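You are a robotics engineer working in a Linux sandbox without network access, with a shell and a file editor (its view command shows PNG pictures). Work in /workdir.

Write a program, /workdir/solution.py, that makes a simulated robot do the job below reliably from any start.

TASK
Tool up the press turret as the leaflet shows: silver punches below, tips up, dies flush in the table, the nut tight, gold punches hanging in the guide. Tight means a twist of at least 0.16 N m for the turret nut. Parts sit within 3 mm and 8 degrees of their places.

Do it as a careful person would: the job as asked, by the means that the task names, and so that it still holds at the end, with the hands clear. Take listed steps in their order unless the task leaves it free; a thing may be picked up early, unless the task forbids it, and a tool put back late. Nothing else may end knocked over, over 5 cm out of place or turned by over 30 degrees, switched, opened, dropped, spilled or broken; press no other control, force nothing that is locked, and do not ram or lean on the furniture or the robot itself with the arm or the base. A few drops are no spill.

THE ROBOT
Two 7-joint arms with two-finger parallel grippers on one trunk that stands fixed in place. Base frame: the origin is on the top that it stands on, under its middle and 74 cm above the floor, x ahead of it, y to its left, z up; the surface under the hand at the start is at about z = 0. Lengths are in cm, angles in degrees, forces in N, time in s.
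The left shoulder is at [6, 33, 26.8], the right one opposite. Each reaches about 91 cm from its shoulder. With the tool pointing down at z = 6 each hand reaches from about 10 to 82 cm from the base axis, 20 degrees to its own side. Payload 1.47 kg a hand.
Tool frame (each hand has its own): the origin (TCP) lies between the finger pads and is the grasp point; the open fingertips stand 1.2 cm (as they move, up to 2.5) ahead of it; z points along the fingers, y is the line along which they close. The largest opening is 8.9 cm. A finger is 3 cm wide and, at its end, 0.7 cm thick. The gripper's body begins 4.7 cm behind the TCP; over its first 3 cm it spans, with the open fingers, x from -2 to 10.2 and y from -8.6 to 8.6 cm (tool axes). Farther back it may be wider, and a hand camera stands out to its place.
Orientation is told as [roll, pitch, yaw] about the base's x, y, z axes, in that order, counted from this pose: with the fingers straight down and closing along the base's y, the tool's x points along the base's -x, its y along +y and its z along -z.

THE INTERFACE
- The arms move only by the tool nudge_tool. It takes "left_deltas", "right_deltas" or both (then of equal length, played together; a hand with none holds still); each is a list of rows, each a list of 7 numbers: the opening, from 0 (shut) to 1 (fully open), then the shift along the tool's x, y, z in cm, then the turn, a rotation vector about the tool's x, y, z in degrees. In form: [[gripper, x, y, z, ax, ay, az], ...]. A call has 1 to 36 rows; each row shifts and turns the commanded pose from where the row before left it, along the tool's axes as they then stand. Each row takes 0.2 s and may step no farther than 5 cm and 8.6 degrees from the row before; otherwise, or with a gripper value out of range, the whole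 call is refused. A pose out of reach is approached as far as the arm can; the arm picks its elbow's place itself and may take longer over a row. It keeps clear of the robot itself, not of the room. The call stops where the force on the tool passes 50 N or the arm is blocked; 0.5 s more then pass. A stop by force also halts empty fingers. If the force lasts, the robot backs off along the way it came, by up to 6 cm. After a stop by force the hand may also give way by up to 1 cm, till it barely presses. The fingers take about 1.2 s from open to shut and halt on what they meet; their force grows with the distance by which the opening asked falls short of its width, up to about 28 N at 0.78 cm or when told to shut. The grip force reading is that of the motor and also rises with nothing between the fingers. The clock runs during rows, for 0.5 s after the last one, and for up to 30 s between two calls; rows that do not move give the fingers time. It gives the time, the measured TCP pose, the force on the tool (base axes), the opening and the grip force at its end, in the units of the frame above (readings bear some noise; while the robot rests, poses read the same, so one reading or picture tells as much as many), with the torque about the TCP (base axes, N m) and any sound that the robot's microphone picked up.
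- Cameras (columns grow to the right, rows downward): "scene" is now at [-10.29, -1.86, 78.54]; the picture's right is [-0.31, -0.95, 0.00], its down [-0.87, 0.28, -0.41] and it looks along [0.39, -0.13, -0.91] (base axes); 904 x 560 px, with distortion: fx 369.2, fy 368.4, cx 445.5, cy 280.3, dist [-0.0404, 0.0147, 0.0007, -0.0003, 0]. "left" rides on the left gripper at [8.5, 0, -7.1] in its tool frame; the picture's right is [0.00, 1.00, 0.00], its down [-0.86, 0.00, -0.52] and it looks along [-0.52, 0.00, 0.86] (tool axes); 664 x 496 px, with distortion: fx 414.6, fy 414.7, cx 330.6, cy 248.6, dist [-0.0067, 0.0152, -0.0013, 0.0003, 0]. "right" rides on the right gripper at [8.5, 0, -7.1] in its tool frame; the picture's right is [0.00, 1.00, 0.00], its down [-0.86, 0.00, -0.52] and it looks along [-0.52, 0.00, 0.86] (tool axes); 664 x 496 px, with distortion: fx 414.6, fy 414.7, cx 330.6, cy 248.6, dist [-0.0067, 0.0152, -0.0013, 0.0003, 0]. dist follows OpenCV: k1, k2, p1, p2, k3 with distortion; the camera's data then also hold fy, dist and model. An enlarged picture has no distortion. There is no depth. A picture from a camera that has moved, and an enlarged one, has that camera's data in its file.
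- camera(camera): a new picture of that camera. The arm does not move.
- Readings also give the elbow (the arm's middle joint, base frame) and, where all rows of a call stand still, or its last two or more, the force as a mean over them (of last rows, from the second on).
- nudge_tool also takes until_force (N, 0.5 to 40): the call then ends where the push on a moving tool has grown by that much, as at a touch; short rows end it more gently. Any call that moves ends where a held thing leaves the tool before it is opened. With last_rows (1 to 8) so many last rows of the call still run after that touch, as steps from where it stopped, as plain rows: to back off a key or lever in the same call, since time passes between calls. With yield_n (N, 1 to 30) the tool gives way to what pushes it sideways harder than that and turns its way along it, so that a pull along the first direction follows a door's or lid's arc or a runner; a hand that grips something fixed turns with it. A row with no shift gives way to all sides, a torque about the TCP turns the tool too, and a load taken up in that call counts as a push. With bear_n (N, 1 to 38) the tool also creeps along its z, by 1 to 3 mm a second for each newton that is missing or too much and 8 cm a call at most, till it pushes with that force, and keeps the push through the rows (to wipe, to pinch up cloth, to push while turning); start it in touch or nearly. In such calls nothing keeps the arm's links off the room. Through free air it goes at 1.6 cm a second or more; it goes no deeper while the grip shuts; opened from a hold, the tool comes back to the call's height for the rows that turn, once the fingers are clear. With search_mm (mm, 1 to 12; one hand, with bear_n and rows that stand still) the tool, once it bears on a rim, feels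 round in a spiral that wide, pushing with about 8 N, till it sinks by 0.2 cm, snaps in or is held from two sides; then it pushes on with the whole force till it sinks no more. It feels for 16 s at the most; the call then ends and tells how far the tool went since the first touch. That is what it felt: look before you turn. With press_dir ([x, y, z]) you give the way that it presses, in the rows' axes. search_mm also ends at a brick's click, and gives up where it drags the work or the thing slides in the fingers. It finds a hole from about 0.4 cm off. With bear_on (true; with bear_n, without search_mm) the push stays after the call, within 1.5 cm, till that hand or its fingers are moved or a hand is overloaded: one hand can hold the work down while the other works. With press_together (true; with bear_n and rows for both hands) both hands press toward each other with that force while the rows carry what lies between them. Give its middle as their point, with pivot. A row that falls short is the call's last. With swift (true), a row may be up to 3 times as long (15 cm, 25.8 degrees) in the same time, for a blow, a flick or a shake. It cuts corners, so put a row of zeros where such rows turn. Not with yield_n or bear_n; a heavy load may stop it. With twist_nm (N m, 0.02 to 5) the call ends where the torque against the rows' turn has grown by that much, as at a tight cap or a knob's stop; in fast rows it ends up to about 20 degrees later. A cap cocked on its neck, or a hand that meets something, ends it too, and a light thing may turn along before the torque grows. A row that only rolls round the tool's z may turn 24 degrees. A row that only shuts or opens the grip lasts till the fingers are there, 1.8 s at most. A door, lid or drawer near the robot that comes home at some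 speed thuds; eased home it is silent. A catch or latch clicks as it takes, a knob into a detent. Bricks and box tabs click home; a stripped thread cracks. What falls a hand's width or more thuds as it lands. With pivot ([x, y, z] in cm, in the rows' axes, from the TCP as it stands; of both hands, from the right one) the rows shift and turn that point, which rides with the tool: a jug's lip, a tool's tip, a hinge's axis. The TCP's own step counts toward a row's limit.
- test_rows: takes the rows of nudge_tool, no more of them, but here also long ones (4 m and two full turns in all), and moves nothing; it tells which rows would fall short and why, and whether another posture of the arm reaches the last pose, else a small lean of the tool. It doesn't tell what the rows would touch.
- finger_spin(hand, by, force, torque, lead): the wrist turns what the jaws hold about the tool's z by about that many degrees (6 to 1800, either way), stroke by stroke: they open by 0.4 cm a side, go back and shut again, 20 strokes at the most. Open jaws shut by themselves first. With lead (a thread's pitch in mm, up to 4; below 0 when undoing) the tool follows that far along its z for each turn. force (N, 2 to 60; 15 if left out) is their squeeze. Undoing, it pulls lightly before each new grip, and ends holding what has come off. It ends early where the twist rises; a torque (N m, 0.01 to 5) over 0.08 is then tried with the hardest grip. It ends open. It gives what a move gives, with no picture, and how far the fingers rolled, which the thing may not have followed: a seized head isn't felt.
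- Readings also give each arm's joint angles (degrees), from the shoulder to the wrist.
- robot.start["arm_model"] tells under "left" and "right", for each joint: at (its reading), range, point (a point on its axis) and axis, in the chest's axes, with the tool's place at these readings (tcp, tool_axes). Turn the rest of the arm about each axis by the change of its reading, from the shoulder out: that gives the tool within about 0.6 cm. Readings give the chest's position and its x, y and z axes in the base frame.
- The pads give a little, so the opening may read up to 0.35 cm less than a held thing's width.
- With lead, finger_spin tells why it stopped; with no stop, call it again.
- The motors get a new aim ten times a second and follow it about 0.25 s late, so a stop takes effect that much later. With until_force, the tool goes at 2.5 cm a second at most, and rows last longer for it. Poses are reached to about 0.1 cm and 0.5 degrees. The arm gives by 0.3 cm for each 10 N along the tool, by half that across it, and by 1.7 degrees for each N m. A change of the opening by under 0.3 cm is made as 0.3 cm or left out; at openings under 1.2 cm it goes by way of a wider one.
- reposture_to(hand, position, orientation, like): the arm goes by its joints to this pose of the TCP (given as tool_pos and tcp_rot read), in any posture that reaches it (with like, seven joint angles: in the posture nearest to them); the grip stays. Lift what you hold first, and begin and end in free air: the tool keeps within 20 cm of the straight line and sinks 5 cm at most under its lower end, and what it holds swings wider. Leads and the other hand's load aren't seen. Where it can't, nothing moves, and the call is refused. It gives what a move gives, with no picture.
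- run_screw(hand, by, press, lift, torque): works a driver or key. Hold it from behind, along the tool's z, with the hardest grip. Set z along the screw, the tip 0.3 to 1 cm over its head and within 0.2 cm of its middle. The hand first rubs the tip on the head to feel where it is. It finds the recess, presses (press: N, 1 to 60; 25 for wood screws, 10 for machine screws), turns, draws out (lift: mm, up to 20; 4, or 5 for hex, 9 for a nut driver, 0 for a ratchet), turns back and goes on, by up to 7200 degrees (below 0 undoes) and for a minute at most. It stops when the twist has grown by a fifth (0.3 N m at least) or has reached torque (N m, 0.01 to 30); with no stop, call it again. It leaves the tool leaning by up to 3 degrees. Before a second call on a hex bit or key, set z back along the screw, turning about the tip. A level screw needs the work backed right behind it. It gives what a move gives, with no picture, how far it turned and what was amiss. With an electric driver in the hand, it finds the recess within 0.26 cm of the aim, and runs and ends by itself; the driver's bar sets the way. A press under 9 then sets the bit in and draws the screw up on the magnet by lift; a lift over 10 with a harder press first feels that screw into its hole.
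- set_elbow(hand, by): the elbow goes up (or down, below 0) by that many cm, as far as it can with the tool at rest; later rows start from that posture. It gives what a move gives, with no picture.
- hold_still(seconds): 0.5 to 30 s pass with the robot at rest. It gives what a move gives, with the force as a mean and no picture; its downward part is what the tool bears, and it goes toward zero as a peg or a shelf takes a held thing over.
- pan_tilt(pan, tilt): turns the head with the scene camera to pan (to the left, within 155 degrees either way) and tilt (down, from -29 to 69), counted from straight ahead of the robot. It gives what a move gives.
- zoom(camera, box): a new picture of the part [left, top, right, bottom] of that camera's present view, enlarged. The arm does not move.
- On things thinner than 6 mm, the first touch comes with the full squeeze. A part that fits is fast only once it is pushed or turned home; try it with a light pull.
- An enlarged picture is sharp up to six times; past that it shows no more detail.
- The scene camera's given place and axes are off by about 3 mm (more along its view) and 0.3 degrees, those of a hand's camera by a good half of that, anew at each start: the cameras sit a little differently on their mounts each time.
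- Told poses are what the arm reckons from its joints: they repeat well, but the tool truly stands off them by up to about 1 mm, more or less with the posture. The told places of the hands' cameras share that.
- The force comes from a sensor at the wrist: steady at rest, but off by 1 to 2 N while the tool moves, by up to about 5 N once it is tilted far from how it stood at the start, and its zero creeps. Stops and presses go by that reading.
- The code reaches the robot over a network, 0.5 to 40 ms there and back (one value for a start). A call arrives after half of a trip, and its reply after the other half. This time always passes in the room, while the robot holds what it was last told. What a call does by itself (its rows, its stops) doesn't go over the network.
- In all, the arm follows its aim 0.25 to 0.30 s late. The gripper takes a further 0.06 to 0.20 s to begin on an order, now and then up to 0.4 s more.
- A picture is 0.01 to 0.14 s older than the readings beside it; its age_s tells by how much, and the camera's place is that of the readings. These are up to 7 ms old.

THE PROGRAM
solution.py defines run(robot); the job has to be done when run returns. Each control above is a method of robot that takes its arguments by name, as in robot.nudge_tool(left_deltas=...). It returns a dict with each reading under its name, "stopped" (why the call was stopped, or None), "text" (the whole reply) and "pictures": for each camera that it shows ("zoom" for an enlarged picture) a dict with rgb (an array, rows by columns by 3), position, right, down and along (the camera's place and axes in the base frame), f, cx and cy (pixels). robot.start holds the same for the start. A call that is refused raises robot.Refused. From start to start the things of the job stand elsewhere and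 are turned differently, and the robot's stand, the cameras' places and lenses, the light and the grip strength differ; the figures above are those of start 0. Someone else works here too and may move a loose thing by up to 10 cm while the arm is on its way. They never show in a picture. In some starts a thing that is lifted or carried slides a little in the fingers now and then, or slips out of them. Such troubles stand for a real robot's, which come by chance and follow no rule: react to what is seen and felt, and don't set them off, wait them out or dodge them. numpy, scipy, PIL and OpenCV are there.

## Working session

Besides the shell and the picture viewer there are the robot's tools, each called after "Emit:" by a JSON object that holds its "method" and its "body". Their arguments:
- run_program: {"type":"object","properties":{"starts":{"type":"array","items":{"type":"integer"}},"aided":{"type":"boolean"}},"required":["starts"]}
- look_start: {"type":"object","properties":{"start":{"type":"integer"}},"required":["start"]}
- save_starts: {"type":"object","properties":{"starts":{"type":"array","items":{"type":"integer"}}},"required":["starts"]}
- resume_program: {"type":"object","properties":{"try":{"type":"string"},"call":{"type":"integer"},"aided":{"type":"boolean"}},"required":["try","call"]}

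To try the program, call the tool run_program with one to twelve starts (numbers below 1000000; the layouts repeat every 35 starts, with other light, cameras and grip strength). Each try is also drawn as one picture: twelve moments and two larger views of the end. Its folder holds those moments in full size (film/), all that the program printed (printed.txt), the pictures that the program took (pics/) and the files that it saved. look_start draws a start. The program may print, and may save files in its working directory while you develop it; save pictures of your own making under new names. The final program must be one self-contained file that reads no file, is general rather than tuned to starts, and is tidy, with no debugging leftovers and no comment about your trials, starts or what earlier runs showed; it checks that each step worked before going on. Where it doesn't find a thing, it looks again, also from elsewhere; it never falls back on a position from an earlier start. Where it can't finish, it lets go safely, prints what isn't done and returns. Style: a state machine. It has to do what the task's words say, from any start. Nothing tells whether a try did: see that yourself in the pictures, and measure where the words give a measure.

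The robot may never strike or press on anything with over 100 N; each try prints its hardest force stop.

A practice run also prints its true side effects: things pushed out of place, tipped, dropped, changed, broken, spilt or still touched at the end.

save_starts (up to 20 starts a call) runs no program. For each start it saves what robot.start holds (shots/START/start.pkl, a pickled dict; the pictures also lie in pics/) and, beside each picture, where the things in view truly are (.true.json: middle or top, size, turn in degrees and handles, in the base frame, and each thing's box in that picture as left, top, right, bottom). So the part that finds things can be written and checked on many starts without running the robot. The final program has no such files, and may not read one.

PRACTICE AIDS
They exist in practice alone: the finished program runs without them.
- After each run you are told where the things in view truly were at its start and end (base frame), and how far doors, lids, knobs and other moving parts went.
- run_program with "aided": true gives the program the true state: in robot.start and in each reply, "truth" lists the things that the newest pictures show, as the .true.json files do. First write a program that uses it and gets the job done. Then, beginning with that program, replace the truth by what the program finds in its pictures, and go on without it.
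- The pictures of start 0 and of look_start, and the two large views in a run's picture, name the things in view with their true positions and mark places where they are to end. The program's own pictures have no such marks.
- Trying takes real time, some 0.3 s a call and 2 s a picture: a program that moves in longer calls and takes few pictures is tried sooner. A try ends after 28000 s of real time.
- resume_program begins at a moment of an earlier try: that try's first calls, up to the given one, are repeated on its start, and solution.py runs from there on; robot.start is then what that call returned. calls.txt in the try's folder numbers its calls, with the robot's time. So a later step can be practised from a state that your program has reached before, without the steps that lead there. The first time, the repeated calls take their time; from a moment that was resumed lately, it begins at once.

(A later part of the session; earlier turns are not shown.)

Emit:
{"method": "run_program", "body": {"starts": [27,30,31,32,34,25], "aided": true}}

```text
start 27: the program ran to its end; ended at 1655 s after 1202 calls; force stops 0; side effects: none; picture: runs/039_start27/film.png
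truly, at the start (base frame, cm): die table middle [40.1, -26.5, 4.4], turned -23.0 degrees; punch guide middle [37.4, -40.2, 2.6], turned -90.0 degrees; lower punch middle [20.8, -4.7, 4.2], turned -176.0 degrees; turret die middle [24.0, 11.0, 1.7], turned 91.0 degrees; upper punch middle [27.5, -21.2, 4.2], turned 46.0 degrees; lower punch middle [34.4, -14.9, 4.2], turned 83.0 degrees; turret die middle [38.2, -5.8, 1.7], turned 1.0 degrees; upper punch middle [22.6, -23.3, 4.2], turned -16.0 degrees; lower punch middle [38.9, 24.3, 3.4], turned 140.0 degrees; turret die middle [39.6, -11.8, 1.7], turned 115.0 degrees; lower punch middle [32.9, 10.0, 4.2], turned 131.0 degrees; turret die middle [43.8, 18.6, 1.4], turned -100.0 degrees; upper punch middle [19.6, -27.9, 4.2], turned -54.0 degrees; lower punch middle [32.8, 14.9, 4.2], turned 24.0 degrees; turret die middle [24.3, 5.1, 1.7], turned 126.0 degrees; turret nut middle [37.2, 0.6, 1.7], turned -84.0 degrees
truly, at the end (base frame, cm): die table middle [25.5, -13.0, 10.2], turned -18.0 degrees; punch guide middle [25.5, -13.0, 15.6], turned 55.0 degrees; turret die middle [29.1, -14.1, 8.7], turned 57.0 degrees; upper punch middle [23.4, -10.1, 13.4], turned 66.0 degrees; lower punch middle [23.4, -10.0, 5.8], turned -122.0 degrees; turret die middle [23.4, -10.0, 8.7], turned -175.0 degrees; upper punch middle [25.6, -16.8, 13.4], turned -33.0 degrees; lower punch middle [22.0, -14.1, 5.8], turned 13.0 degrees; turret die middle [22.1, -14.1, 8.7], turned 75.0 degrees; upper punch middle [22.0, -14.2, 13.4], turned -147.0 degrees; lower punch middle [25.5, -16.7, 5.8], turned -7.0 degrees; turret die middle [25.5, -16.7, 8.7], turned 170.0 degrees; upper punch middle [27.7, -9.9, 13.4], turned -17.0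 degrees; lower punch middle [29.0, -14.1, 5.8], turned -140.0 degrees; turret die middle [27.7, -10.1, 8.7], turned 179.0 degrees; upper punch middle [29.1, -14.1, 13.4], turned -5.0 degrees
left: {} setbacks 2.25 real 3235 {'low': 31.49, 'nudge_tool': 770, 'reposture_to': 2, 'pan_tilt': 1, 'zoom': 162, 'test_rows': 103, 'set_elbow': 161, 'finger_spin': 3}

start 30: the program ran to its end; ended at 1873 s after 1372 calls; force stops 0; side effects: none; picture: runs/039_start30/film.png
truly, at the start (base frame, cm): die table middle [37.4, -26.5, 4.4], turned -90.0 degrees; punch guide middle [37.6, -44.0, 2.6], turned 95.0 degrees; lower punch middle [33.9, -17.3, 4.2], turned 156.0 degrees; turret die middle [32.6, 7.5, 1.7], turned -138.0 degrees; upper punch middle [30.3, 1.1, 4.2], turned -176.0 degrees; lower punch middle [26.6, -0.4, 4.2], turned 121.0 degrees; turret die middle [25.9, 11.6, 1.7], turned 159.0 degrees; upper punch middle [20.1, -3.2, 4.2], turned 139.0 degrees; lower punch middle [41.4, 6.1, 4.2], turned -46.0 degrees; turret die middle [42.4, 13.3, 1.7], turned -151.0 degrees; upper punch middle [23.6, -26.4, 4.2], turned 138.0 degrees; lower punch middle [20.4, 7.2, 4.2], turned 82.0 degrees; turret die middle [37.3, -7.7, 1.7], turned -61.0 degrees; upper punch middle [19.3, -21.3, 4.2], turned 13.0 degrees; lower punch middle [19.3, 19.5, 4.2], turned -44.0 degrees; turret die middle [40.7, 20.8, 1.7], turned 77.0 degrees
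truly, at the end (base frame, cm): die table middle [25.5, -13.0, 10.2], turned -18.0 degrees; punch guide middle [25.5, -13.0, 15.6], turned 126.0 degrees; turret die middle [27.7, -10.0, 8.7], turned -98.0 degrees; upper punch middle [22.1, -14.1, 13.4], turned -179.0 degrees; turret die middle [29.0, -14.2, 8.7], turned 110.0 degrees; upper punch middle [27.7, -10.0, 13.4], turned -142.0 degrees; turret die middle [25.5, -16.6, 8.7], turned 123.0 degrees; upper punch middle [23.4, -9.9, 13.4], turned 59.0 degrees; turret die middle [23.4, -9.9, 8.7], turned 91.0 degrees; upper punch middle [25.6, -16.7, 13.4], turned -15.0 degrees; turret die middle [22.0, -14.1, 8.7], turned 11.0 degrees; upper punch middle [29.1, -14.1, 13.4], turned -155.0 degrees; turret nut middle [25.5, -13.0, 18.3], turned 21.0 degrees
left: {} setbacks 2.75 real 3516 {'low': 36.78, 'nudge_tool': 890, 'reposture_to': 3, 'pan_tilt': 1, 'zoom': 170, 'test_rows': 126, 'set_elbow': 179, 'finger_spin': 3}

start 31: the program ran to its end; ended at 1274 s after 854 calls; force stops 0; side effects: none; picture: runs/039_start31/film.png
truly, at the start (base frame, cm): die table middle [40.6, -6.7, 4.4], turned -66.0 degrees; punch guide middle [37.4, -20.2, 2.6], turned -90.0 degrees; lower punch middle [20.4, -11.2, 4.2], turned 126.0 degrees; turret die middle [41.5, 25.9, 1.7], turned -77.0 degrees; upper punch middle [21.5, -2.2, 4.2], turned 51.0 degrees; lower punch middle [34.1, 14.7, 4.2], turned -177.0 degrees; turret die middle [42.2, 20.1, 1.7], turned -87.0 degrees; upper punch middle [21.6, 18.6, 4.2], turned 178.0 degrees; lower punch middle [38.1, 15.7, 4.2], turned -149.0 degrees; turret die middle [43.9, 35.4, 1.4], turned -126.0 degrees; upper punch middle [26.2, -6.8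, 4.2], turned 18.0 degrees; lower punch middle [33.9, 24.3, 4.2], turned 15.0 degrees; turret die middle [35.2, 39.8, 1.7], turned -37.0 degrees; upper punch middle [19.1, -18.6, 4.2], turned -136.0 degrees; lower punch middle [25.0, 35.8, 4.2], turned -19.0 degrees; turret die middle [41.7, 30.4, 1.7], turned 10.0 degrees
truly, at the end (base frame, cm): die table middle [25.5, 7.0, 10.2], turned -91.0 degrees; punch guide middle [25.5, 7.0, 15.6], turned -90.0 degrees; turret die middle [23.3, 10.0, 8.7], turned -57.0 degrees; upper punch middle [27.7, 10.1, 13.4], turned 11.0 degrees; lower punch middle [27.7, 10.0, 5.8], turned -142.0 degrees; turret die middle [22.0, 5.9, 8.7], turned 167.0 degrees; upper punch middle [29.1, 5.8, 13.4], turned 173.0 degrees; lower punch middle [25.5, 3.3, 5.8], turned 91.0 degrees; turret die middle [27.8, 9.9, 8.7], turned -68.0 degrees; upper punch middle [22.0, 5.9, 13.4], turned -35.0 degrees; lower punch middle [22.0, 5.9, 5.8], turned -146.0 degrees; turret die middle [29.0, 5.8, 8.7], turned -126.0 degrees; upper punch middle [23.3, 10.0, 13.4], turned -12.0 degrees; turret die middle [25.5, 3.3, 8.7], turned 74.0 degrees; upper punch middle [25.5, 3.3, 13.4], turned 6.0 degrees; turret nut middle [25.5, 7.0, 18.3], turned 53.0 degrees
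left: {} setbacks 0 real 2803 {'low': 34.68, 'nudge_tool': 562, 'reposture_to': 2, 'pan_tilt': 1, 'zoom': 98, 'test_rows': 68, 'set_elbow': 120, 'finger_spin': 3}

start 32: the program ran to its end; ended at 1372 s after 996 calls; force stops 0; side effects: none; picture: runs/039_start32/film.png
truly, at the start (base frame, cm): die table middle [37.4, -26.5, 4.4], turned -90.0 degrees; punch guide middle [37.4, -40.2, 2.6], turned -90.0 degrees; lower punch middle [33.4, -0.6, 4.2], turned -51.0 degrees; turret die middle [19.8, 7.3, 1.7], turned 51.0 degrees; upper punch middle [26.3, -21.9, 4.2], turned 83.0 degrees; lower punch middle [21.2, 1.5, 4.2], turned 83.0 degrees; turret die middle [19.0, 13.5, 1.7], turned -109.0 degrees; upper punch middle [26.8, -1.7, 4.2], turned -32.0 degrees; lower punch middle [42.8, -3.4, 4.2], turned 52.0 degrees; turret die middle [39.2, -18.4, 1.7], turned 98.0 degrees; upper punch middle [23.9, -26.0, 4.2], turned -149.0 degrees; lower punch middle [38.0, -9.4, 4.2], turned -66.0 degrees; turret die middle [33.4, 5.9, 1.7], turned 166.0 degrees; lower punch middle [28.0, 25.4, 3.4], turned 73.0 degrees; turret die middle [35.6, 13.1, 1.7], turned -61.0 degrees; turret nut middle [43.9, -16.7, 1.3], turned 8.0 degrees
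truly, at the end (base frame, cm): die table middle [25.5, -13.0, 10.2], turned -161.0 degrees; punch guide middle [25.5, -13.0, 15.6], turned -90.0 degrees; lower punch middle [25.5, -16.7, 5.8], turned -164.0 degrees; turret die middle [27.7, -10.0, 8.7], turned 157.0 degrees; upper punch middle [25.6, -16.7, 13.4], turned 77.0 degrees; turret die middle [29.0, -14.1, 8.7], turned -73.0 degrees; upper punch middle [22.0, -14.1, 13.4], turned -71.0 degrees; lower punch middle [29.0, -14.1, 5.8], turned -61.0 degrees; turret die middle [23.3, -10.0, 8.7], turned 12.0 degrees; upper punch middle [23.4, -10.1, 13.4], turned 113.0 degrees; lower punch middle [23.3, -10.0, 5.8], turned 110.0 degrees; turret die middle [25.6, -16.7, 8.7], turned -116.0 degrees; upper punch middle [27.8, -10.0, 13.4], turned -139.0 degrees; lower punch middle [22.0, -14.1, 5.8], turned -101.0 degrees; turret die middle [22.1, -14.1, 8.7], turned -150.0 degrees; upper punch middle [29.1, -14.1, 13.4], turned -7.0 degrees
left: {} setbacks 1.25 real 2898 {'low': 31.31, 'nudge_tool': 652, 'reposture_to': 2, 'pan_tilt': 1, 'zoom': 129, 'test_rows': 80, 'set_elbow': 129, 'finger_spin': 3}

start 34: the program ran to its end; ended at 1567 s after 1158 calls; force stops 0; side effects: none; picture: runs/039_start34/film.png
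truly, at the start (base frame, cm): die table middle [37.4, -26.5, 4.4], turned -90.0 degrees; punch guide middle [36.5, -46.3, 2.6], turned 161.0 degrees; lower punch middle [22.1, 1.6, 4.2], turned -43.0 degrees; turret die middle [21.8, 5.8, 1.7], turned -146.0 degrees; upper punch middle [23.1, -23.8, 4.2], turned 133.0 degrees; lower punch middle [23.0, -2.9, 4.2], turned 142.0 degrees; turret die middle [35.0, 3.6, 1.7], turned 2.0 degrees; upper punch middle [30.8, -34.9, 4.2], turned -62.0 degrees; lower punch middle [37.7, -6.5, 4.2], turned 3.0 degrees; turret die middle [41.6, -1.5, 1.7], turned 51.0 degrees; upper punch middle [31.9, -2.5, 4.2], turned 84.0 degrees; lower punch middle [42.9, -11.1, 4.2], turned 136.0 degrees; turret die middle [32.8, 10.6, 1.7], turned 94.0 degrees; upper punch middle [25.1, -29.7, 4.2], turned 144.0 degrees; lower punch middle [31.5, 20.5, 4.2], turned 112.0 degrees; turret die middle [25.2, 11.7, 1.7], turned -124.0 degrees
truly, at the end (base frame, cm): die table middle [25.5, -13.0, 10.2], turned -90.0 degrees; punch guide middle [25.5, -13.0, 15.6], turned -162.0 degrees; turret die middle [23.4, -10.0, 8.7], turned 111.0 degrees; upper punch middle [25.6, -16.7, 13.4], turned 140.0 degrees; lower punch middle [29.0, -14.1, 5.8], turned 80.0 degrees; turret die middle [25.5, -16.7, 8.7], turned 56.0 degrees; upper punch middle [27.7, -9.9, 13.4], turned 27.0 degrees; lower punch middle [23.4, -10.0, 5.8], turned 169.0 degrees; turret die middle [22.0, -14.1, 8.7], turned 150.0 degrees; upper punch middle [22.0, -14.1, 13.4], turned 94.0 degrees; lower punch middle [25.5, -16.7, 5.8], turned -138.0 degrees; turret die middle [27.7, -10.0, 8.7], turned 146.0 degrees; upper punch middle [23.3, -10.0, 13.4], turned 47.0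 degrees; lower punch middle [22.0, -14.1, 5.8], turned -105.0 degrees; turret die middle [29.0, -14.1, 8.7], turned -145.0 degrees; upper punch middle [29.1, -14.1, 13.4], turned 101.0 degrees
left: {} setbacks 3 real 3080 {'low': 32.82, 'nudge_tool': 730, 'reposture_to': 2, 'pan_tilt': 1, 'zoom': 156, 'test_rows': 93, 'set_elbow': 173, 'finger_spin': 3}

start 25: the program ran to its end; ended at 1624 s after 1212 calls; force stops 0; side effects: none; picture: runs/039_start25/film.png
truly, at the start (base frame, cm): die table middle [40.5, 5.5, 4.4], turned -21.0 degrees; punch guide middle [37.4, -10.2, 2.6], turned -90.0 degrees; lower punch middle [26.3, 33.0, 4.2], turned -74.0 degrees; turret die middle [37.5, 26.5, 1.7], turned -90.0 degrees; upper punch middle [19.8, -6.8, 4.2], turned -151.0 degrees; lower punch middle [31.9, 32.7, 4.2], turned -78.0 degrees; turret die middle [41.9, 33.7, 1.7], turned 153.0 degrees; upper punch middle [24.5, 1.6, 4.2], turned 125.0 degrees; turret die middle [42.8, 40.1, 1.7], turned -120.0 degrees; upper punch middle [19.0, 6.0, 4.2], turned 126.0 degrees; lower punch middle [33.2, 36.8, 4.2], turned 152.0 degrees; upper punch middle [25.1, -5.5, 4.2], turned -39.0 degrees; turret die middle [35.6, 41.0, 1.7], turned 102.0 degrees; upper punch middle [20.0, -13.9, 4.2], turned 21.0 degrees; turret nut middle [40.8, 18.3, 1.7], turned 136.0 degrees; turret leaflet middle [58.5, 17.0, 13.3], turned -90.0 degrees
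truly, at the end (base frame, cm): die table middle [25.5, 17.0, 10.2], turned -18.0 degrees; punch guide middle [25.5, 17.0, 15.6], turned -90.0 degrees; lower punch middle [25.5, 13.3, 5.8], turned -132.0 degrees; turret die middle [22.1, 15.9, 8.7], turned 82.0 degrees; upper punch middle [27.8, 20.1, 13.4], turned -142.0 degrees; lower punch middle [29.0, 15.9, 5.8], turned -80.0 degrees; turret die middle [23.4, 20.0, 8.7], turned -131.0 degrees; upper punch middle [22.0, 16.0, 13.4], turned 151.0 degrees; lower punch middle [22.0, 15.9, 5.8], turned -52.0 degrees; turret die middle [27.7, 20.0, 8.7], turned -77.0 degrees; upper punch middle [25.6, 13.3, 13.4], turned -74.0 degrees; turret die middle [29.1, 15.9, 8.7], turned -99.0 degrees; upper punch middle [23.3, 20.0, 13.4], turned -73.0 degrees; turret die middle [25.5, 13.3, 8.7], turned -76.0 degrees; upper punch middle [29.1, 15.8, 13.4], turned -7.0 degrees; turret nut middle [25.5, 17.0, 18.3], turned 150.0 degrees
left: {} setbacks 2 real 3199 {'low': 33.0, 'nudge_tool': 737, 'reposture_to': 2, 'pan_tilt': 1, 'zoom': 153, 'test_rows': 101, 'set_elbow': 215, 'finger_spin': 3}
```

```bash
cd /workdir; for s in 27 30 31 32 34 25; do echo "--- $s"; grep -n -E '^[a-z_]+: |== .*set_aside|== .*press|LOW ELBOW|out of reach' runs/039_start$s/log.txt | cut -c1-200; echo "tests short: $(grep -c 'test:' runs/039_start$s/log.txt)"; done
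```

```text
--- 27
135:carry: the left hand did not get through: stopped in row 5 (left hand): the held thing left the tool; the commanded pose is now the measured one
237:== [618] t=764 real=1371 set_aside lower punch left
578:   [1067] LOW ELBOW left [14.01, 4.7, 31.49]
579:   [1068] nudge_tool: ['left hand out of reach, approached as far as the arm can: row 1 (row 1: the arm is stretched; short by 0.6 cm and 1.0 degrees)']
581:approach: the left hand did not get through: it fell short
583:   [1069] nudge_tool: ['left hand out of reach, approached as far as the arm can: row 1 (row 1: the arm is stretched; short by 1.1 cm and 0.0 degrees)']
tests short: 4
--- 30
152:carry: the left hand did not get through: stopped in row 5 (left hand): the held thing left the tool; the commanded pose is now the measured one
308:   [684] nudge_tool: ['left hand out of reach, approached as far as the arm can: row 3 (row 3: the arm would meet the other arm; short by 2.3 cm and 0.0 degrees)']
519:carry: the left hand did not get through: stopped in row 4 (left hand): the held thing left the tool; the commanded pose is now the measured one
589:== [1161] t=1587 real=3165 set_aside upper punch right
639:== [1259] t=1726 real=3340 set_aside upper punch right
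tests short: 13
--- 31
tests short: 1
--- 32
377:== [663] t=841 real=1705 set_aside nut right
401:take: the fingers missed the nut
553:   [942] LOW ELBOW left [14.29, 4.81, 31.31]
tests short: 0
--- 34
214:take: the fingers missed the die table
216:   [452] nudge_tool: ['left hand out of reach, approached as far as the arm can: row 4 (row 4: the arm is stretched; short by 2.3 cm and 0.0 degrees)']
218:   [454] LOW ELBOW left [18.6, 6.73, 32.82]
219:   [455] nudge_tool: ['left hand out of reach, approached as far as the arm can: row 1 (row 1: the arm is stretched; short by 2.6 cm and 5.0 degrees)']
220:search: the left hand did not get through: it fell short
223:   [456] nudge_tool: ['left hand out of reach, approached as far as the arm can: row 1 (row 1: the arm is stretched; short by 1.1 cm and 0.0 degrees)']
439:check: the nut is not home
tests short: 2
--- 25
118:carry: the right hand did not get through: stopped in row 4 (right hand): the held thing left the tool; the commanded pose is now the measured one
536:take: the right hand did not get through: stopped in row 3 (right hand): the held thing left the tool; the commanded pose is now the measured one
tests short: 11
```

```bash
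cd /workdir && echo 27; sed -n 572,590p runs/039_start27/log.txt | cut -c1-220; echo 30; sed -n 296,316p runs/039_start30/log.txt | cut -c1-220; echo 32; sed -n 360,420p runs/039_start32/log.txt | cut -c1-200
```

```text
27
== [1062] t=1506 real=3051 check  left
      TRUTH [1063] upper punch [27.8, -10.0, 13.4] tilt 1 yaw -18.0
      best over_seat upper punch: [27.76 -9.78 10.  ] lean 0.1 score 0.76/0.00
== [1063] t=1506 real=3051 choose  left
     plan upper punch [ 25.1  -42.2    4.28] left yaw -99 lean 15 3.9 None
== [1063] t=1506 real=3052 approach  left
   [1067] LOW ELBOW left [14.01, 4.7, 31.49]
   [1068] nudge_tool: ['left hand out of reach, approached as far as the arm can: row 1 (row 1: the arm is stretched; short by 0.6 cm and 1.0 degrees)']
      feel [1068] at [ 25.   -41.56  16.37] err [-0.17  0.03  1.26] F [-1.2 -0.5  0.3] T [ 0.08 -0.17  0.04] w 3.84 
approach: the left hand did not get through: it fell short
== [1068] t=1514 real=3059 recover  left
   [1069] nudge_tool: ['left hand out of reach, approached as far as the arm can: row 1 (row 1: the arm is stretched; short by 1.1 cm and 0.0 degrees)']
== [1069] t=1514 real=3059 search  left
      feel [1079] at [ 41.1  -37.74  31.32] err [-0.05 -0.04 -0.05] F [-1.3 -0.5  0.4] T [ 0.08 -0.16  0.11] w 8.87 
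   [1084] test: left hand would fall short: row 8 (row 8: the arm would meet the other arm; short by 0.8 cm and 1.0 degrees; no clear posture reaches the last pose from here; it does with the tool turned by [0.0, 13.0, -
      feel [1091] at [ 21.8  -23.6   31.43] err [0.01 0.05 0.06] F [-1.3 -0.4  0.3] T [ 0.09 -0.14  0.07] w 8.87 
      feel [1099] at [ 44.75 -10.7   31.34] err [-0.04 -0.05 -0.03] F [-1.1 -0.5  0.2] T [ 0.09 -0.1   0.05] w 8.87 
      feel [1108] at [23.16  2.03 31.35] err [ 0.02 -0.   -0.02] F [-1.3 -0.4  0.3] T [ 0.08 -0.13  0.02] w 8.87 
      feel [1116] at [44.81 16.3  31.36] err [ 0.01 -0.04 -0.  ] F [-1.2 -0.4  0.4] T [ 0.1  -0.12  0.07] w 8.87 
30
      fit line_up die table: [ 25.46 -12.94   6.65] lean 0.0 yaw 126.2 score 0.68/0.00 moved [-0.12 -0.06  0.05] [ 0.02 -0.01  0.32]
== [675] t=861 real=1662 insert die left
      feel [679] at [ 21.71 -14.14  12.37] err [-0.01  0.02 -0.06] F [ 0.1 -0.3 -0.6] T [0.03 0.04 0.01] w 2.37 
== [679] t=866 real=1676 release die left
      grip [680] at [ 21.7  -14.13  12.38] err  F [ 0.1  0.  -0.2] T [0.01 0.04 0.  ] w 3.17 
== [681] t=869 real=1683 check  left
      TRUTH [682] turret die [22.0, -14.1, 8.7] tilt 0 yaw 11.0
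      best over_seat die: [ 21.88 -14.1    8.  ] lean 0.3 score 0.66/0.67
== [682] t=869 real=1684 choose  left
     plan die [37.36 -7.62  1.73] right yaw 152 lean 6 4.4 None
== [682] t=869 real=1684 approach  left
   [683] test: left hand would fall short: row 1 (row 1: the arm would meet the other arm; short by 0.9 cm and 0.0 degrees; another posture of the arm reaches the last pose)
   [684] nudge_tool: ['left hand out of reach, approached as far as the arm can: row 3 (row 3: the arm would meet the other arm; short by 2.3 cm and 0.0 degrees)']
      feel [696] at [37.7  -7.84 10.31] err [ 0.1  -0.08 -0.02] F [-0.4  0.5 -0.9] T [-0.06 -0.08  0.  ] w 4.45 
== [696] t=886 real=1706 sight  right
      best sight die: [37.36 -7.68  0.81] lean 0.0 score 0.78/0.77
== [697] t=886 real=1707 take  right
      feel [699] at [37.61 -7.88  4.35] err [ 0.02 -0.07  0.04] F [-0.1  0.3 -0.7] T [-0.02 -0.05  0.  ] w 4.45 
      settle [699] at [37.61 -7.88  4.35] err [ 0.02 -0.07  0.04] F [-0.1  0.3 -0.7] T [-0.02 -0.05  0.  ] w 4.45 
      grip [700] at [37.61 -7.89  4.35] err  F [-0.1  0.2 -0.7] T [-0.01 -0.04  0.  ] w 2.37 
== [701] t=892 real=1721 carry die right
32
      feel [648] at [ 25.58 -12.87  18.57] err [-0.06  0.05  0.23] F [-1.3  1.8 -0.8] T [ 0.12  0.02 -0.01] w 3.28 
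== [648] t=823 real=1668 release punch guide right
      grip [649] at [ 25.59 -12.87  18.57] err  F [ 0.2 -0.4 -0.5] T [0.07 0.02 0.02] w 4.03 
== [650] t=826 real=1677 check  right
      TRUTH [651] punch guide [25.5, -13.0, 15.6] tilt 0 yaw -90.0
      best over_seat punch guide: [ 25.52 -12.89  13.87] lean 0.1 score 0.74/0.00
== [651] t=826 real=1679 choose  right
     plan nut [ 44.05 -16.58   1.32] right yaw -1 lean 3 5.2 [0, 10.0, 20]
== [651] t=826 real=1680 approach  right
      feel [657] at [ 44.63 -16.52   9.87] err [-0.01  0.07 -0.01] F [ 0.  -0.1 -0.2] T [0.   0.   0.02] w 5.25 
== [657] t=834 real=1689 sight  right
      TRUTH [658] turret nut [44.0, -17.1, 1.3] tilt 31 yaw 22.0
      best sight nut: [ 43.6  -16.94   0.47] lean 29.5 score 0.45/0.64
== [658] t=834 real=1690 take  right
      feel [660] at [ 44.64 -17.04   3.77] err [-0.1  -0.03 -0.02] F [ 0.3 -0.4 -0.4] T [0.05 0.04 0.02] w 5.25 
      settle [661] at [ 44.76 -16.98   3.79] err [0.02 0.03 0.  ] F [ 0.4 -0.1 -0.4] T [0.01 0.05 0.02] w 5.25 
      grip [662] at [ 44.78 -16.95   3.86] err  F [ 0.2 -0.1  0.5] T [0.06 0.04 0.01] w 2.96 
== [663] t=841 real=1705 set_aside nut right
      TRUTH [664] turret nut [44.0, -17.1, 2.8] tilt 31 yaw 23.0
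      fit in_fingers nut: [ 43.66 -16.94   1.95] lean 29.9 yaw -1.3 score 0.47/0.87 moved [ 0.04 -0.02  0.01] [ 0.07  0.41 -0.03]
      best in_fingers nut: [ 43.47 -16.95   2.12] lean 31.0 score 0.57/0.93
      feel [670] at [38.54 11.14  6.16] err [ 0.03 -0.   -0.07] F [ 0.  -0.3 -1.2] T [ 0.04 -0.02  0.03] w 2.96 
   [671] nudge_tool: ["stopped in row 20 (right hand): the force on the tool changed by as much as was asked; the commanded pose now lies on the row's line, as far along as the tool got"]
      feel [671] at [38.52 11.17  4.28] err [0.01 0.03 0.65] F [-0.2 -0.7  0.9] T [0.01 0.06 0.03] w 2.96 stopped in row 20 (right hand): the force on the tool changed by as much as was asked; the com
      grip [672] at [38.51 11.05  4.29] err  F [ 0.1 -0.1  0. ] T [0.01 0.02 0.01] w 3.71 
      feel [678] at [34.65 11.15 27.06] err [ 0.05  0.03 -0.08] F [ 0.6  0.2 -0.5] T [-0.03  0.1   0.01] w 8.87 
      TRUTH [679] turret nut [39.2, 11.0, 1.7] tilt 0 yaw 21.0
      feel [689] at [43.18  9.65 27.16] err [-0.02  0.07  0.03] F [ 0.1 -0.4 -0.2] T [0.06 0.01 0.02] w 8.87 
      feel [694] at [43.15 12.63 27.21] err [-0.06  0.02  0.07] F [ 0.2 -0.3 -0.1] T [0.04 0.02 0.02] w 8.87 
      examine [39.03 11.11  1.7 ] -> ('nut', array([39.24, 11.1 ,  1.72]), 0)
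== [695] t=878 real=1778 choose  right
     plan nut [39.24 11.1   1.72] right yaw 159 lean 0 5.2 None
== [695] t=878 real=1778 approach  right
      feel [699] at [39.21 11.02  9.85] err [-0.01 -0.1  -0.  ] F [ 0.2 -0.2 -0.4] T [0.03 0.02 0.03] w 5.19 
== [699] t=885 real=1786 sight  right
      best sight nut: [39.25 11.09  0.8 ] lean 0.0 score 0.52/0.72
== [700] t=885 real=1787 take  right
      feel [702] at [39.18 11.08  3.89] err [-0.07 -0.01  0.06] F [ 0.  -0.2 -0.4] T [ 0.03 -0.01  0.02] w 5.19 
      settle [702] at [39.18 11.08  3.89] err [-0.07 -0.01  0.06] F [ 0.  -0.2 -0.4] T [ 0.03 -0.01  0.02] w 5.19 
      grip [703] at [39.16 11.07  3.85] err  F [ 0.1 -0.3 -0.5] T [0.05 0.01 0.02] w 0.0 
      grip [704] at [39.16 11.08  3.84] err  F [ 0.1 -0.5 -0.5] T [0.07 0.01 0.02] w 5.19 
take: the fingers missed the nut
== [704] t=892 real=1800 recover  right
== [705] t=894 real=1803 search  right
      feel [711] at [37.93 21.25 31.4 ] err [ 0.06 -0.02  0.04] F [ 0.  -0.6 -0.2] T [ 0.07 -0.02  0.04] w 8.87 
      TRUTH [712] turret nut [34.0, 17.3, 1.7] tilt 0 yaw 17.0
      feel [719] at [20.21  7.   31.37] err [-0.01  0.08  0.  ] F [ 0.3 -0.6 -0.4] T [0.08 0.02 0.04] w 8.87 
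      feel [727] at [37.91 -4.76 31.27] err [ 0.   -0.04 -0.09] F [ 0.3 -0.4 -0.3] T [0.05 0.02 0.04] w 8.87 
      feel [736] at [ 18.34 -17.    31.38] err [-0.08 -0.07  0.01] F [ 0.3 -0.2  0. ] T [0.01 0.05 0.02] w 8.87 
      feel [754] at [ 39.25 -26.69  31.33] err [-0.    0.05 -0.04] F [ 0.   0.1 -0.1] T [-0.03  0.    0.01] w 8.87 
      feel [769] at [ 23.93 -40.79  31.39] err [ 0.01 -0.04  0.02] F [ 0.2 -0.1 -0.4] T [-0.02  0.04 -0.01] w 8.87 
      fit survey mat: [ 30.08 -12.88   0.8 ] lean 0.0 yaw 0.1 score 0.93/0.00 moved [0.01 0.02 0.  ] [-0.   -0.    0.01]
      fit follow_turret punch guide: [ 25.55 -12.92  13.87] lean 0.0 yaw 54.0 score 0.61/0.00 moved [-0.02 -0.02  0.07] [ 0.03  0.01 -0.09]
     upper punch [ 22.63 -34.59   4.27] lean 0
     upper punch [26.86 -1.59  4.23] lean 0
     upper punch [ 26.38 -21.78   4.23] lean 0
     upper punch [ 23.72 -47.62   3.41] lean 1
     upper punch [ 23.99 -25.89   4.24] lean 0
     nut [34.02 17.47  1.78] lean 0
== [773] t=938 real=1884 choose  right
     plan nut [34.02 17.47  1.78] right yaw -168 lean 0 5.2 None
```

```bash
cd /workdir && echo 34; sed -n 200,232p runs/039_start34/log.txt | cut -c1-220; sed -n 412,475p runs/039_start34/log.txt | cut -c1-260
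```

```text
34
== [436] t=553 real=1066 check  left
      TRUTH [437] lower punch [29.0, -14.1, 5.8] tilt 0 yaw 80.0
      best over_seat lower punch: [ 28.93 -14.13   2.34] lean 0.1 score 0.72/0.78
== [437] t=553 real=1067 choose  left
     plan die table [ 37.35 -26.52   4.48] left yaw 86 lean 9 5.3 None
== [437] t=553 real=1067 approach  left
      feel [444] at [ 37.3  -26.87  15.  ] err [-0.01  0.04  0.04] F [-0.2  0.4  0.2] T [-0.06  0.    0.02] w 5.28 
== [444] t=562 real=1078 sight  left
      best sight die table: [ 37.32 -26.54   0.81] lean 0.0 score 0.71/0.00
== [445] t=562 real=1080 take  left
      feel [447] at [ 37.44 -26.89   8.89] err [ 0.15  0.04 -0.  ] F [-0.2 -0.1  0.6] T [0.   0.   0.01] w 5.28 
      settle [449] at [ 37.33 -26.93   8.94] err [ 0.04 -0.    0.05] F [-0.1  0.2  0.6] T [-0.05  0.02  0.01] w 5.28 
      grip [450] at [ 37.33 -26.93   8.92] err  F [0.  0.3 0.5] T [-0.05  0.04  0.01] w 0.0 
      grip [451] at [ 37.33 -26.93   8.92] err  F [-0.1  0.3  0.6] T [-0.06  0.02  0.02] w 5.25 
take: the fingers missed the die table
== [451] t=571 real=1094 recover  left
   [452] nudge_tool: ['left hand out of reach, approached as far as the arm can: row 4 (row 4: the arm is stretched; short by 2.3 cm and 0.0 degrees)']
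== [452] t=572 real=1096 search  left
   [454] LOW ELBOW left [18.6, 6.73, 32.82]
   [455] nudge_tool: ['left hand out of reach, approached as far as the arm can: row 1 (row 1: the arm is stretched; short by 2.6 cm and 5.0 degrees)']
search: the left hand did not get through: it fell short

== [455] t=575 real=1100 recover  left
   [456] nudge_tool: ['left hand out of reach, approached as far as the arm can: row 1 (row 1: the arm is stretched; short by 1.1 cm and 0.0 degrees)']
== [456] t=576 real=1101 search  left
      feel [462] at [ 41.02 -38.    31.32] err [-0.02 -0.08 -0.04] F [-0.5  0.9  0.5] T [-0.07 -0.01  0.02] w 8.85 
      TRUTH [463] die table [35.9, -21.6, 4.4] tilt 0 yaw -90.0
      feel [472] at [ 21.65 -23.87  31.36] err [-0.05 -0.07  0.  ] F [0.  1.2 0.6] T [-0.11  0.02  0.05] w 8.85 
      feel [480] at [ 42.9  -10.42  31.43] err [-0.   -0.02  0.07] F [-0.5  1.   0.7] T [-0.07 -0.02  0.04] w 8.85 
      feel [488] at [21.74  3.16 31.37] err [-0.02 -0.04  0.02] F [-0.4  1.1  0.7] T [-0.09 -0.03  0.06] w 8.85 
      feel [498] at [41.16 16.05 31.37] err [ 0.02 -0.03  0.01] F [-0.4  0.7  0.6] T [-0.05  0.    0.02] w 8.85 
      feel [511] at [23.12 27.91 31.34] err [-0.05  0.02 -0.01] F [-0.2  1.1  0.6] T [-0.12 -0.01  0.09] w 8.85 
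      fit survey mat: [ 30.07 -13.     0.81] lean 0.0 yaw -0.1 score 0.76/0.00 moved [0.1  0.01 0.  ] [-0.   -0.    0.01]
      TRUTH [743] punch guide [25.5, -13.0, 15.6] tilt 0 yaw -162.0
      best over_seat punch guide: [ 25.5  -12.92  13.85] lean 0.3 score 0.69/0.00
== [743] t=940 real=1837 choose  right
     plan nut [41.09  3.48  1.77] right yaw -52 lean 1 5.2 None
== [743] t=940 real=1838 approach  right
      feel [747] at [41.05  3.46  9.94] err [-0.05  0.01  0.04] F [-1.   0.6 -0.4] T [-0.1  -0.15 -0.03] w 5.25 
== [747] t=946 real=1845 sight  right
      best sight nut: [40.88  3.7   0.8 ] lean 0.0 score 0.55/0.87
== [748] t=946 real=1846 take  right
      feel [750] at [40.91  3.67  3.84] err [ 0.03 -0.03  0.  ] F [-0.8 -0.2 -0.6] T [ 0.02 -0.13 -0.03] w 5.25 
      settle [750] at [40.91  3.67  3.84] err [ 0.03 -0.03  0.  ] F [-0.8 -0.2 -0.6] T [ 0.02 -0.13 -0.03] w 5.25 
      grip [751] at [40.96  3.66  3.83] err  F [-1.1  0.2 -0.5] T [-0.04 -0.17 -0.03] w 2.97 
== [752] t=952 real=1859 carry nut right
      feel [758] at [ 25.45 -13.03  23.98] err [ 0.    0.02 -0.05] F [-0.6  0.4 -1.4] T [-0.05 -0.1  -0.02] w 2.97 
== [758] t=960 real=1876 line_up nut right
      fit in_fingers nut: [ 25.45 -13.05  21.03] lean 0.5 yaw -90.1 score 0.54/0.77 moved [ 0.03 -0.08  0.07] [-0.07  0.01 -0.  ]
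      best in_fingers nut: [ 25.46 -13.12  20.99] lean 1.2 score 0.58/0.81
== [759] t=960 real=1877 insert nut right
   [763] nudge_tool: ["stopped in row 10 (right hand): the force on the tool changed by as much as was asked; the commanded pose now lies on the row's line, as far along as the tool got"]
      feel [763] at [ 25.41 -12.84  21.52] err [-0.    0.14  1.26] F [-0.4  1.8 -0.6] T [ 0.02 -0.11 -0.03] w 2.97 stopped in row 10 (right hand): the force on the tool changed by as much as was asked; the commanded pose now lies on the row's line, as far alon
== [763] t=966 real=1896 tighten nut right
   [764] finger_spin: ['fingers rolled: 900.0']
   [765] finger_spin: ['fingers rolled: 900.0']
== [765] t=1085 real=2350 release  right
      grip [766] at [ 25.42 -12.97  19.96] err  F [-0.2  0.9 -0.5] T [-0.14 -0.05 -0.03] w 3.96 
== [767] t=1088 real=2354 check  right
      best over_seat nut: [ 25.41 -12.99  17.57] lean 0.2 score 0.59/0.94
check: the nut is not home
== [768] t=1088 real=2355 recover  right
== [769] t=1089 real=2356 search  right
      feel [778] at [41.53 19.96 31.41] err [0.03 0.06 0.06] F [-0.5  0.5 -0.5] T [-0.07 -0.12 -0.08] w 8.88 
      feel [789] at [18.15  3.41 31.4 ] err [-0.04  0.02  0.04] F [-0.3  0.5 -0.3] T [-0.04 -0.05 -0.07] w 8.88 
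      feel [797] at [43.25 -9.22 31.38] err [-0.08 -0.01  0.02] F [-0.6  0.7 -0.3] T [-0.06 -0.11 -0.1 ] w 8.88 
      feel [813] at [ 21.29 -21.71  31.35] err [ 0.05  0.02 -0.01] F [-0.8  0.5 -0.4] T [-0.07 -0.09 -0.04] w 8.88 
      feel [821] at [ 46.93 -36.12  31.38] err [0.01 0.02 0.03] F [-0.6  0.3 -0.3] T [-0.02 -0.09 -0.07] w 8.88 
      feel [834] at [ 16.33 -50.25  31.39] err [ 0.08 -0.09  0.03] F [-0.5  0.6 -0.6] T [-0.04 -0.1  -0.09] w 8.88 
      fit survey mat: [ 29.97 -12.93   0.81] lean 0.0 yaw -0.0 score 0.86/0.00 moved [-0.1   0.06 -0.  ] [-0.  -0.   0.1]
      fit follow_turret punch guide: [ 25.47 -12.89  13.87] lean 0.0 yaw 54.0 score 0.55/0.00 moved [0.03 0.07 0.07] [-0.04 -0.01  0.33]
      feel [855] at [20.99 -4.39 27.73] err [-0.   -0.    0.07] F [-0.2  0.4 -0.4] T [-0.07 -0.03 -0.02] w 8.88 
      feel [871] at [29.58 -5.99 27.63] err [ 0.01  0.03 -0.03] F [-0.6  0.5 -0.7] T [-0.07 -0.14 -0.04] w 8.88 
      feel [876] at [29.61 -3.04 27.69] err [-0.   -0.05  0.03] F [-0.3  0.5 -0.3] T [-0.08 -0.08 -0.07] w 8.88 
      examine [25.42 -4.45  2.24] -> None
      feel [886] at [20.13 -8.43 42.62] err [ 0.06 -0.06  0.  ] F [-0.6  0.1 -0.4] T [-0.01 -0.11 -0.03] w 8.88 
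      feel [897] at [ 32.1  -15.43  42.58] err [ 0.04  0.01 -0.04] F [-0.6  0.2 -0.5] T [-0.04 -0.12 -0.03] w 8.88 
      feel [904] at [ 32.06 -10.58  42.61] err [-0.05  0.03 -0.01] F [ 0.   0.5 -0.4] T [-0.07 -0.03 -0.04] w 8.88 
      best over_seat nut: [ 25.43 -12.95  17.6 ] lean 0.1 score 0.51/0.78
     upper punch [ 30.81 -34.85   4.23] lean 1
     upper punch [ 22.91 -40.42   4.36] lean 0
     upper punch [31.91 -2.43  4.24] lean 1
     upper punch [ 23.12 -23.76   4.24] lean 1
     upper punch [ 25.14 -29.64   4.2 ] lean 1
     nut [ 25.44 -12.95  18.5 ] lean 0
== [905] t=1224 real=2563 choose  right
     plan nut [40.88  3.7   1.7 ] right yaw -52 lean 0 5.2 None
== [905] t=1224 real=2563 regrip_nut  right
      feel [910] at [ 25.5  -12.98  24.61] err [ 0.06 -0.02 -0.02] F [-0.6  0.5 -0.5] T [-0.08 -0.12 -0.03] w 5.19 
      feel [911] at [ 25.51 -13.02  20.67] err [ 0.07 -0.06  0.04] F [ 0.   0.5 -0.6] T [-0.08 -0.02 -0.03] w 5.19 
      settle [914] at [ 25.41 -13.02  20.65] err [-0.03 -0.06  0.02] F [-0.2  0.8 -0.3] T [-0.12 -0.04 -0.02] w 5.19 
      grip [915] at [ 25.46 -13.01  20.65] err  F [-0.7  0.5 -0.7] T [-0.08 -0.07 -0.03] w 2.97 
== [915] t=1238 real=2577 tighten  right
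   [916] finger_spin: ['fingers rolled: 368.0', 'stopped: the twist at the wrist rose to the torque asked for']
== [916] t=1267 real=2665 release  right
      grip [917] at [ 25.45 -12.87  20.42] err  F [-0.6  0.5 -0.6] T [-0.08 -0.12 -0.03] w 3.99 
== [918] t=1270 real=2667 check  right
```

```bash
cd /workdir && for f in runs/03[579]_*/log.txt; do awk -v f=$f '/insert nut/{g=1} g&&/feel/{split($0,a,"at \\[");split(a[2],b,"\\]"); z0=b[1]} g&&/finger_spin/{r=r" "$5 $6 $7} g&&/grip \[/{split($0,a,"at \\[");split(a[2],b,"\\]"); print f, "|", z0, "|", b[1], "|", r; g=0; r=""}' $f; done | cut -c1-200
```

```text
runs/035_start10/log.txt |  25.58 -13.07  21.51 |  25.65 -12.98  20.56 |  900.0'] 900.0'] 365.0','stopped:the
runs/035_start11/log.txt |  25.5  -12.94  21.58 |  25.48 -13.    20.69 |  900.0'] 900.0'] 355.0','stopped:the
runs/035_start16/log.txt |  25.4  -12.89  21.56 |  25.46 -12.86  20.5  |  900.0'] 900.0'] 327.0','stopped:the
runs/035_start18/log.txt |  25.3  -12.89  21.5  |  25.23 -12.9   20.58 |  900.0'] 900.0'] 334.0','stopped:the
runs/035_start9/log.txt | 25.49 -2.97 21.53 | 25.39 -3.02 20.52 |  900.0'] 900.0'] 340.0','stopped:the
runs/037_start20/log.txt |  25.5  -12.8   22.52 |  25.53 -12.87  20.5  |  900.0'] 900.0'] 367.0','stopped:the
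runs/037_start21/log.txt |  25.56 -12.87  21.54 |  25.55 -12.94  20.84 |  900.0'] 900.0'] 367.0','stopped:the
runs/037_start23/log.txt |  25.5  -12.98  21.56 |  25.47 -12.89  20.46 |  900.0'] 900.0'] 368.0','stopped:the
runs/037_start26/log.txt |  25.61 -12.89  21.7  |  25.56 -13.02  20.89 |  900.0'] 900.0'] 368.0','stopped:the
runs/037_start27/log.txt |  25.47 -12.82  21.59 |  25.44 -12.84  20.37 |  900.0'] 900.0'] 319.0','stopped:the
runs/037_start29/log.txt |  25.51 -13.09  21.56 |  25.5  -13.21  20.56 |  900.0'] 900.0'] 368.0','stopped:the
runs/039_start25/log.txt | 25.51 17.   21.51 | 25.43 17.1  20.54 |  900.0'] 900.0'] 355.0','stopped:the
runs/039_start27/log.txt |  25.47 -12.89  21.55 |  25.52 -12.87  20.47 |  900.0'] 900.0'] 345.0','stopped:the
runs/039_start30/log.txt |  25.52 -12.84  21.47 |  25.52 -12.93  20.44 |  900.0'] 900.0'] 369.0','stopped:the
runs/039_start31/log.txt | 25.49  7.06 21.49 | 25.5   7.09 20.62 |  900.0'] 900.0'] 363.0','stopped:the
runs/039_start32/log.txt |  25.6  -12.85  21.44 |  25.53 -12.87  20.53 |  900.0'] 900.0'] 355.0','stopped:the
runs/039_start34/log.txt |  25.41 -12.84  21.52 |  25.42 -12.97  19.96 |  900.0'] 900.0']
```

```bash
cd /workdir && sed -n 90,289p src/p9_plan.py
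```

```text
def way_in(tool):
    """The direction from which the fingers come round a part: from above, but square to the line of their closing."""
    return unit(Z - tool[2, 1] * tool[:3, 1])


@dataclass
class Picking:
    thing: Thing
    hand: Hand
    tool: np.ndarray
    grip: np.ndarray                                    # the tool's pose in the part's frame
    opening: float
    width: float                                        # of the part between the fingers, at the most
    least: float                                        # and at the least

    def hover(self):
        """The tool's pose with the fingers over the thing."""
        rise = place(self.thing.pose, self.thing.shape.skin)[:, 2].max() + 1.5 - place(self.tool, hand_boxes(2.0)[2])[:, 2].min()
        return shift(max(6.0, rise) * way_in(self.tool)) @ self.tool


class Planner:
    def __init__(self, rig):
        self.rig, self.room = rig, rig.room
        self.used = []                                  # where the part in work has been set down before

    def with_postures(self, options, hands, obstacles, most):
        """Adds a hand and its effort to the options (effort, tool pose, ...), till each hand has enough of them."""
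        found = []
        for hand in hands:
            reached = ((effort + self.rig.effort(hand, tool, obstacles), hand, tool, *rest) for effort, tool, *rest in easiest(options))
            found += itertools.islice((option for option in reached if option[0] < 25), most)
        return easiest(found)

    def pickings(self, thing, choices, hands, width, least=None):
        """(effort, picking) for the ways to take the thing from any side, with the first of these grips that clears the floor."""
        obstacles, options = self.room.obstacles(without=[thing]).above(self.room.floor(thing.middle) + 0.1), []
        ends = [np.eye(4), shift(DIE.length * Z) @ turn(Y, 180)] if thing.shape is DIE else [np.eye(4)]
        for end, spin in itertools.product(ends, SPINS[::2] if choices else ()):
            pose = levelled(thing) @ end @ spin
            tool = pose @ choices[0]
            if angle_between(tool[:3, 2], -Z) > MOST_TILT or abs(tool[2, 1]) > 0.2:
                continue
            grip = next((grip for grip in choices if self.room.fingers_over_floor(pose @ grip, width) > 0.15), None)
            if grip is not None:
                tool = pose @ grip
                effort, opening = min((crowding(obstacles.to_gripper(tool, width + gap)) + extra, width + gap)
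                                      for gap, extra in ((2.0, 0), (1.1, 0.5), (0.7, 6)))
                options.append((effort + 3 * abs(tool[2, 1]), tool, grip if thing.shape.round else inverse(thing.pose) @ tool, opening))
        return [(effort + 0.5 * (hand is not self.rig.working), Picking(thing, hand, *rest, width, least or width))
                for effort, hand, *rest in self.with_postures(options, hands, obstacles, 5)]

    # ----- straight to the seat

    def receiver(self, kind):
        return next(thing for thing in (self.room.hub, *self.room.fitted) if thing.shape is kind.receiver)

    def free_spots(self, kind):
        """Those near the robot come first, as not every hand and grip gets there."""
        pose = self.receiver(kind).pose
        return [spot for spot in sorted(kind.spots, key=lambda spot: place(pose, spot)[0]) if not any(
            thing.shape is kind.shape and flat_distance(thing.middle, place(pose, spot)) < 1.5 for thing in self.room.fitted)]

    def seatings(self, kind, spot, grip, hand, reserve=0.0):
        """(effort, hand, tool pose, seat in the receiver's frame) for the ways to seat a part that is held with this grip."""
        drop = kind.drop(grip)
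        if drop > kind.most_drop - reserve or by_the_ends(grip):
            return []
        receiver, options = self.receiver(kind).pose, []
        obstacles = self.room.obstacles().above(receiver[2, 3] + kind.seat + kind.sunk + 0.1)
        for spin in SPINS if kind.shape.round else [turn(Z, 72 * k) for k in range(5)]:
            seat = shift(spot + kind.seat * Z) @ spin
            tool, hovering = receiver @ seat @ shift(drop * Z) @ grip, receiver @ seat @ shift((kind.entry + HOVER) * Z)
            effort = crowding(obstacles.to_gripper(tool, kind.width + RELEASE_GAP))
            if kind.spots is STATIONS:
                sight = line((hovering @ grip @ hand.mount)[:3, 3], Thing(kind.shape, hovering).middle, 0.5)[0]
                effort += 10 * max(0.0, 1.6 - self.room.hub.gap(sight).min())
            options.append((effort, tool, seat))
        return self.with_postures(options, [hand], obstacles, 6)

    def direct(self, things):
        """(effort, picking) for the ways to take one of these like things straight to a seat."""
        kind, options = KINDS[things[0].shape], []
        for spot in self.free_spots(kind):
            known = {}

            def seating(hand, grip):
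                key = hand, grip.tobytes()
                if key not in known:
                    known[key] = min((option[0] for option in self.seatings(kind, spot, grip, hand, 0.2)), default=math.inf)
                return known[key]

            for rank, hold in enumerate(kind.holds):
                if options and options[0][0] < 0.5 * rank + 2.5:
                    break
                choices = grips(kind.width, kind.band, *hold)
                hands = [hand for hand in self.rig.hands if not kind.shape.round or seating(hand, choices[0]) < math.inf]
                options = easiest(options + [(effort + 0.5 * rank + seating(picking.hand, picking.grip), picking)
                                             for thing in things if hands
                                             for effort, picking in self.pickings(thing, choices, hands, kind.width)])
            if options:
                break
        return options

    # ----- by way of a free place

    def free_places(self, without=()):
        """Places on the floor with room all round, the best first."""
        places = floor_places(self.room, 3.0)
        beyond = self.room.beyond_mat(places)
        places = places[(beyond < -3.5) | ((beyond > 4) & (beyond < 9) & (np.abs(places[:, 0] - self.room.mat.pose[0, 3]) < 10))]
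        points = self.room.obstacles(without).points[::3, :2]
        room = np.array([np.linalg.norm(points - spot[:2], axis=1).min() for spot in places])
        merit = np.minimum(room, 9) - 2 * (places[:, 2] < MAT_TOP) - 0.04 * np.abs(places[:, 1])
        for spot in self.used[:-1]:
            merit -= 3 * (np.linalg.norm(places[:, :2] - spot[:2], axis=1) < 5)
        return [places[k] for k in np.argsort(-merit) if room[k] > 3]

    def settings(self, kind, grip, hand, tilts, without=()):
        """Yields (tool pose, the part's pose) for ways to set a held part down, leaning by one of the tilts."""
        obstacles, width = self.room.obstacles(without), kind.shape.length if by_the_ends(grip) else kind.width
        for spot in self.free_places(without)[:14]:
            options = []
            for tilt, spin in itertools.product(tilts, SPINS[::4]):
                pose = shift(spot) @ spin @ resting(kind.shape, tilt, 0)
                pose = min((pose @ roll for roll in ([np.eye(4)] if tilt == 0 else levelling(grip))), key=lambda p: (p @ grip)[2, 2])
                tool = pose @ grip
                fall = max(0.0, 0.08 - self.room.fingers_over_floor(tool, width))
                if angle_between(tool[:3, 2], -Z) <= MOST_TILT + 6 and fall < 0.5:
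                    gap = min(obstacles.to_gripper(tool, width + 1.2), obstacles.to_part(kind.shape, pose) - 1)
                    options.append((crowding(gap - 0.5) + 0.02 * (tilt if tilt < 45 else 0) + 2 * fall, tool, pose))
            for effort, _, tool, pose in self.with_postures(options, [hand], obstacles, 12):
                if effort < 4:
                    yield tool, pose

    def stagings(self, kind, grip, hand, tilts, without=()):
        """Yields those settings from which the part can be taken on to its seat."""
        loose = self.room.loose
        for tool, pose in itertools.islice(self.settings(kind, grip, hand, tilts, without), 40):
            standing = lean(pose) < 45
            thing = Thing(kind.shape, placed(aligned(pose, Z), (*pose[:2, 3], self.room.floor(pose[:3, 3]))) if standing else pose)
            self.room.loose = [other for other in loose if other not in without]
            try:
                onward = self.direct([thing])
                good = onward and onward[0][0] < 12 or not standing and next(self.detours(thing, 1), None)
            finally:
                self.room.loose = loose
            if good:
                yield tool, pose

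    def upright_first(self, thing, choices, width, least=None):
        """The pickings for several choices of grips, the more upright the hand the better."""
        return easiest([(effort + angle_between(picking.tool[:3, 2], -Z) / 40, picking) for choice in choices
                        for effort, picking in self.pickings(thing, choice, self.rig.hands, width, least)[:2]])

    def firm_pickings(self, thing):
        """(effort, picking) for the ways to take the thing by its band, at any slant."""
        kind = KINDS[thing.shape]
        holds = itertools.product(range(-120, 121, 15), (kind.holds[0][1], kind.band[0] + 0.1))
        return self.upright_first(thing, [grips(kind.width, kind.band, *hold) for hold in holds], kind.width)

    def odd_pickings(self, thing):
        """(effort, picking) for the ways to take a fallen thing wherever there is room for the fingers."""
        shape = thing.shape
        if not shape.round or not 45 < lean(thing.pose) < 135:
            return []
        holds = itertools.product((-120, -105, -90, -75, -60, 60, 75, 90, 105, 120), np.arange(-1.6, shape.length - 1, 0.6))
        sides = [grips(2 * shape.radius, (0.1, shape.length - 0.1), *hold) for hold in holds]
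        ends = [end_grips(shape, way, sideways) for way in (1, -1) for sideways in np.linspace(-1.1, 1.1, 5)]
        return easiest(self.upright_first(thing, sides, 2 * shape.radius, 0.8) + self.upright_first(thing, ends, shape.length))

    def detours(self, thing, depth=2):
        """Yields (picking, tilts) for ways to put the thing down, leaning by one of the tilts, where it is better to take."""
        kind, options = KINDS[thing.shape], self.firm_pickings(thing)
        for tilts in kind.rests()[:depth]:
            for _, picking in options[:14]:
                if next(self.stagings(kind, picking.grip, picking.hand, tilts, [thing]), None):
                    yield picking, tilts

    def removals(self, thing):
        """Yields (picking, tilts) for ways to get the thing out of a tight place, as it stands or lies."""
        kind = KINDS[thing.shape]
        tilts = kind.rests()[0 if lean(thing.pose) < 45 else -1]
        for _, picking in easiest(self.firm_pickings(thing) + self.odd_pickings(thing))[:14]:
            if next(self.settings(kind, picking.grip, picking.hand, tilts, [thing]), None):
                yield picking, tilts

    def plans(self, things):
        """Some (picking, tilts) that get one of these like things nearer to its seat; without tilts it goes right there."""
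        def distance(other):
            return min(flat_distance(other.middle, thing.middle) for thing in things)

        neighbours = sorted((other for other in self.room.loose if other not in things and distance(other) < 10), key=distance)
        plans = [(picking, None) for _, picking in self.direct(things)[:8]]
        for find, among in ((self.detours, things), (self.removals, things), (self.removals, neighbours)):
            plans = plans or list(itertools.islice(itertools.chain.from_iterable(map(find, among)), 3))
        return plans
```

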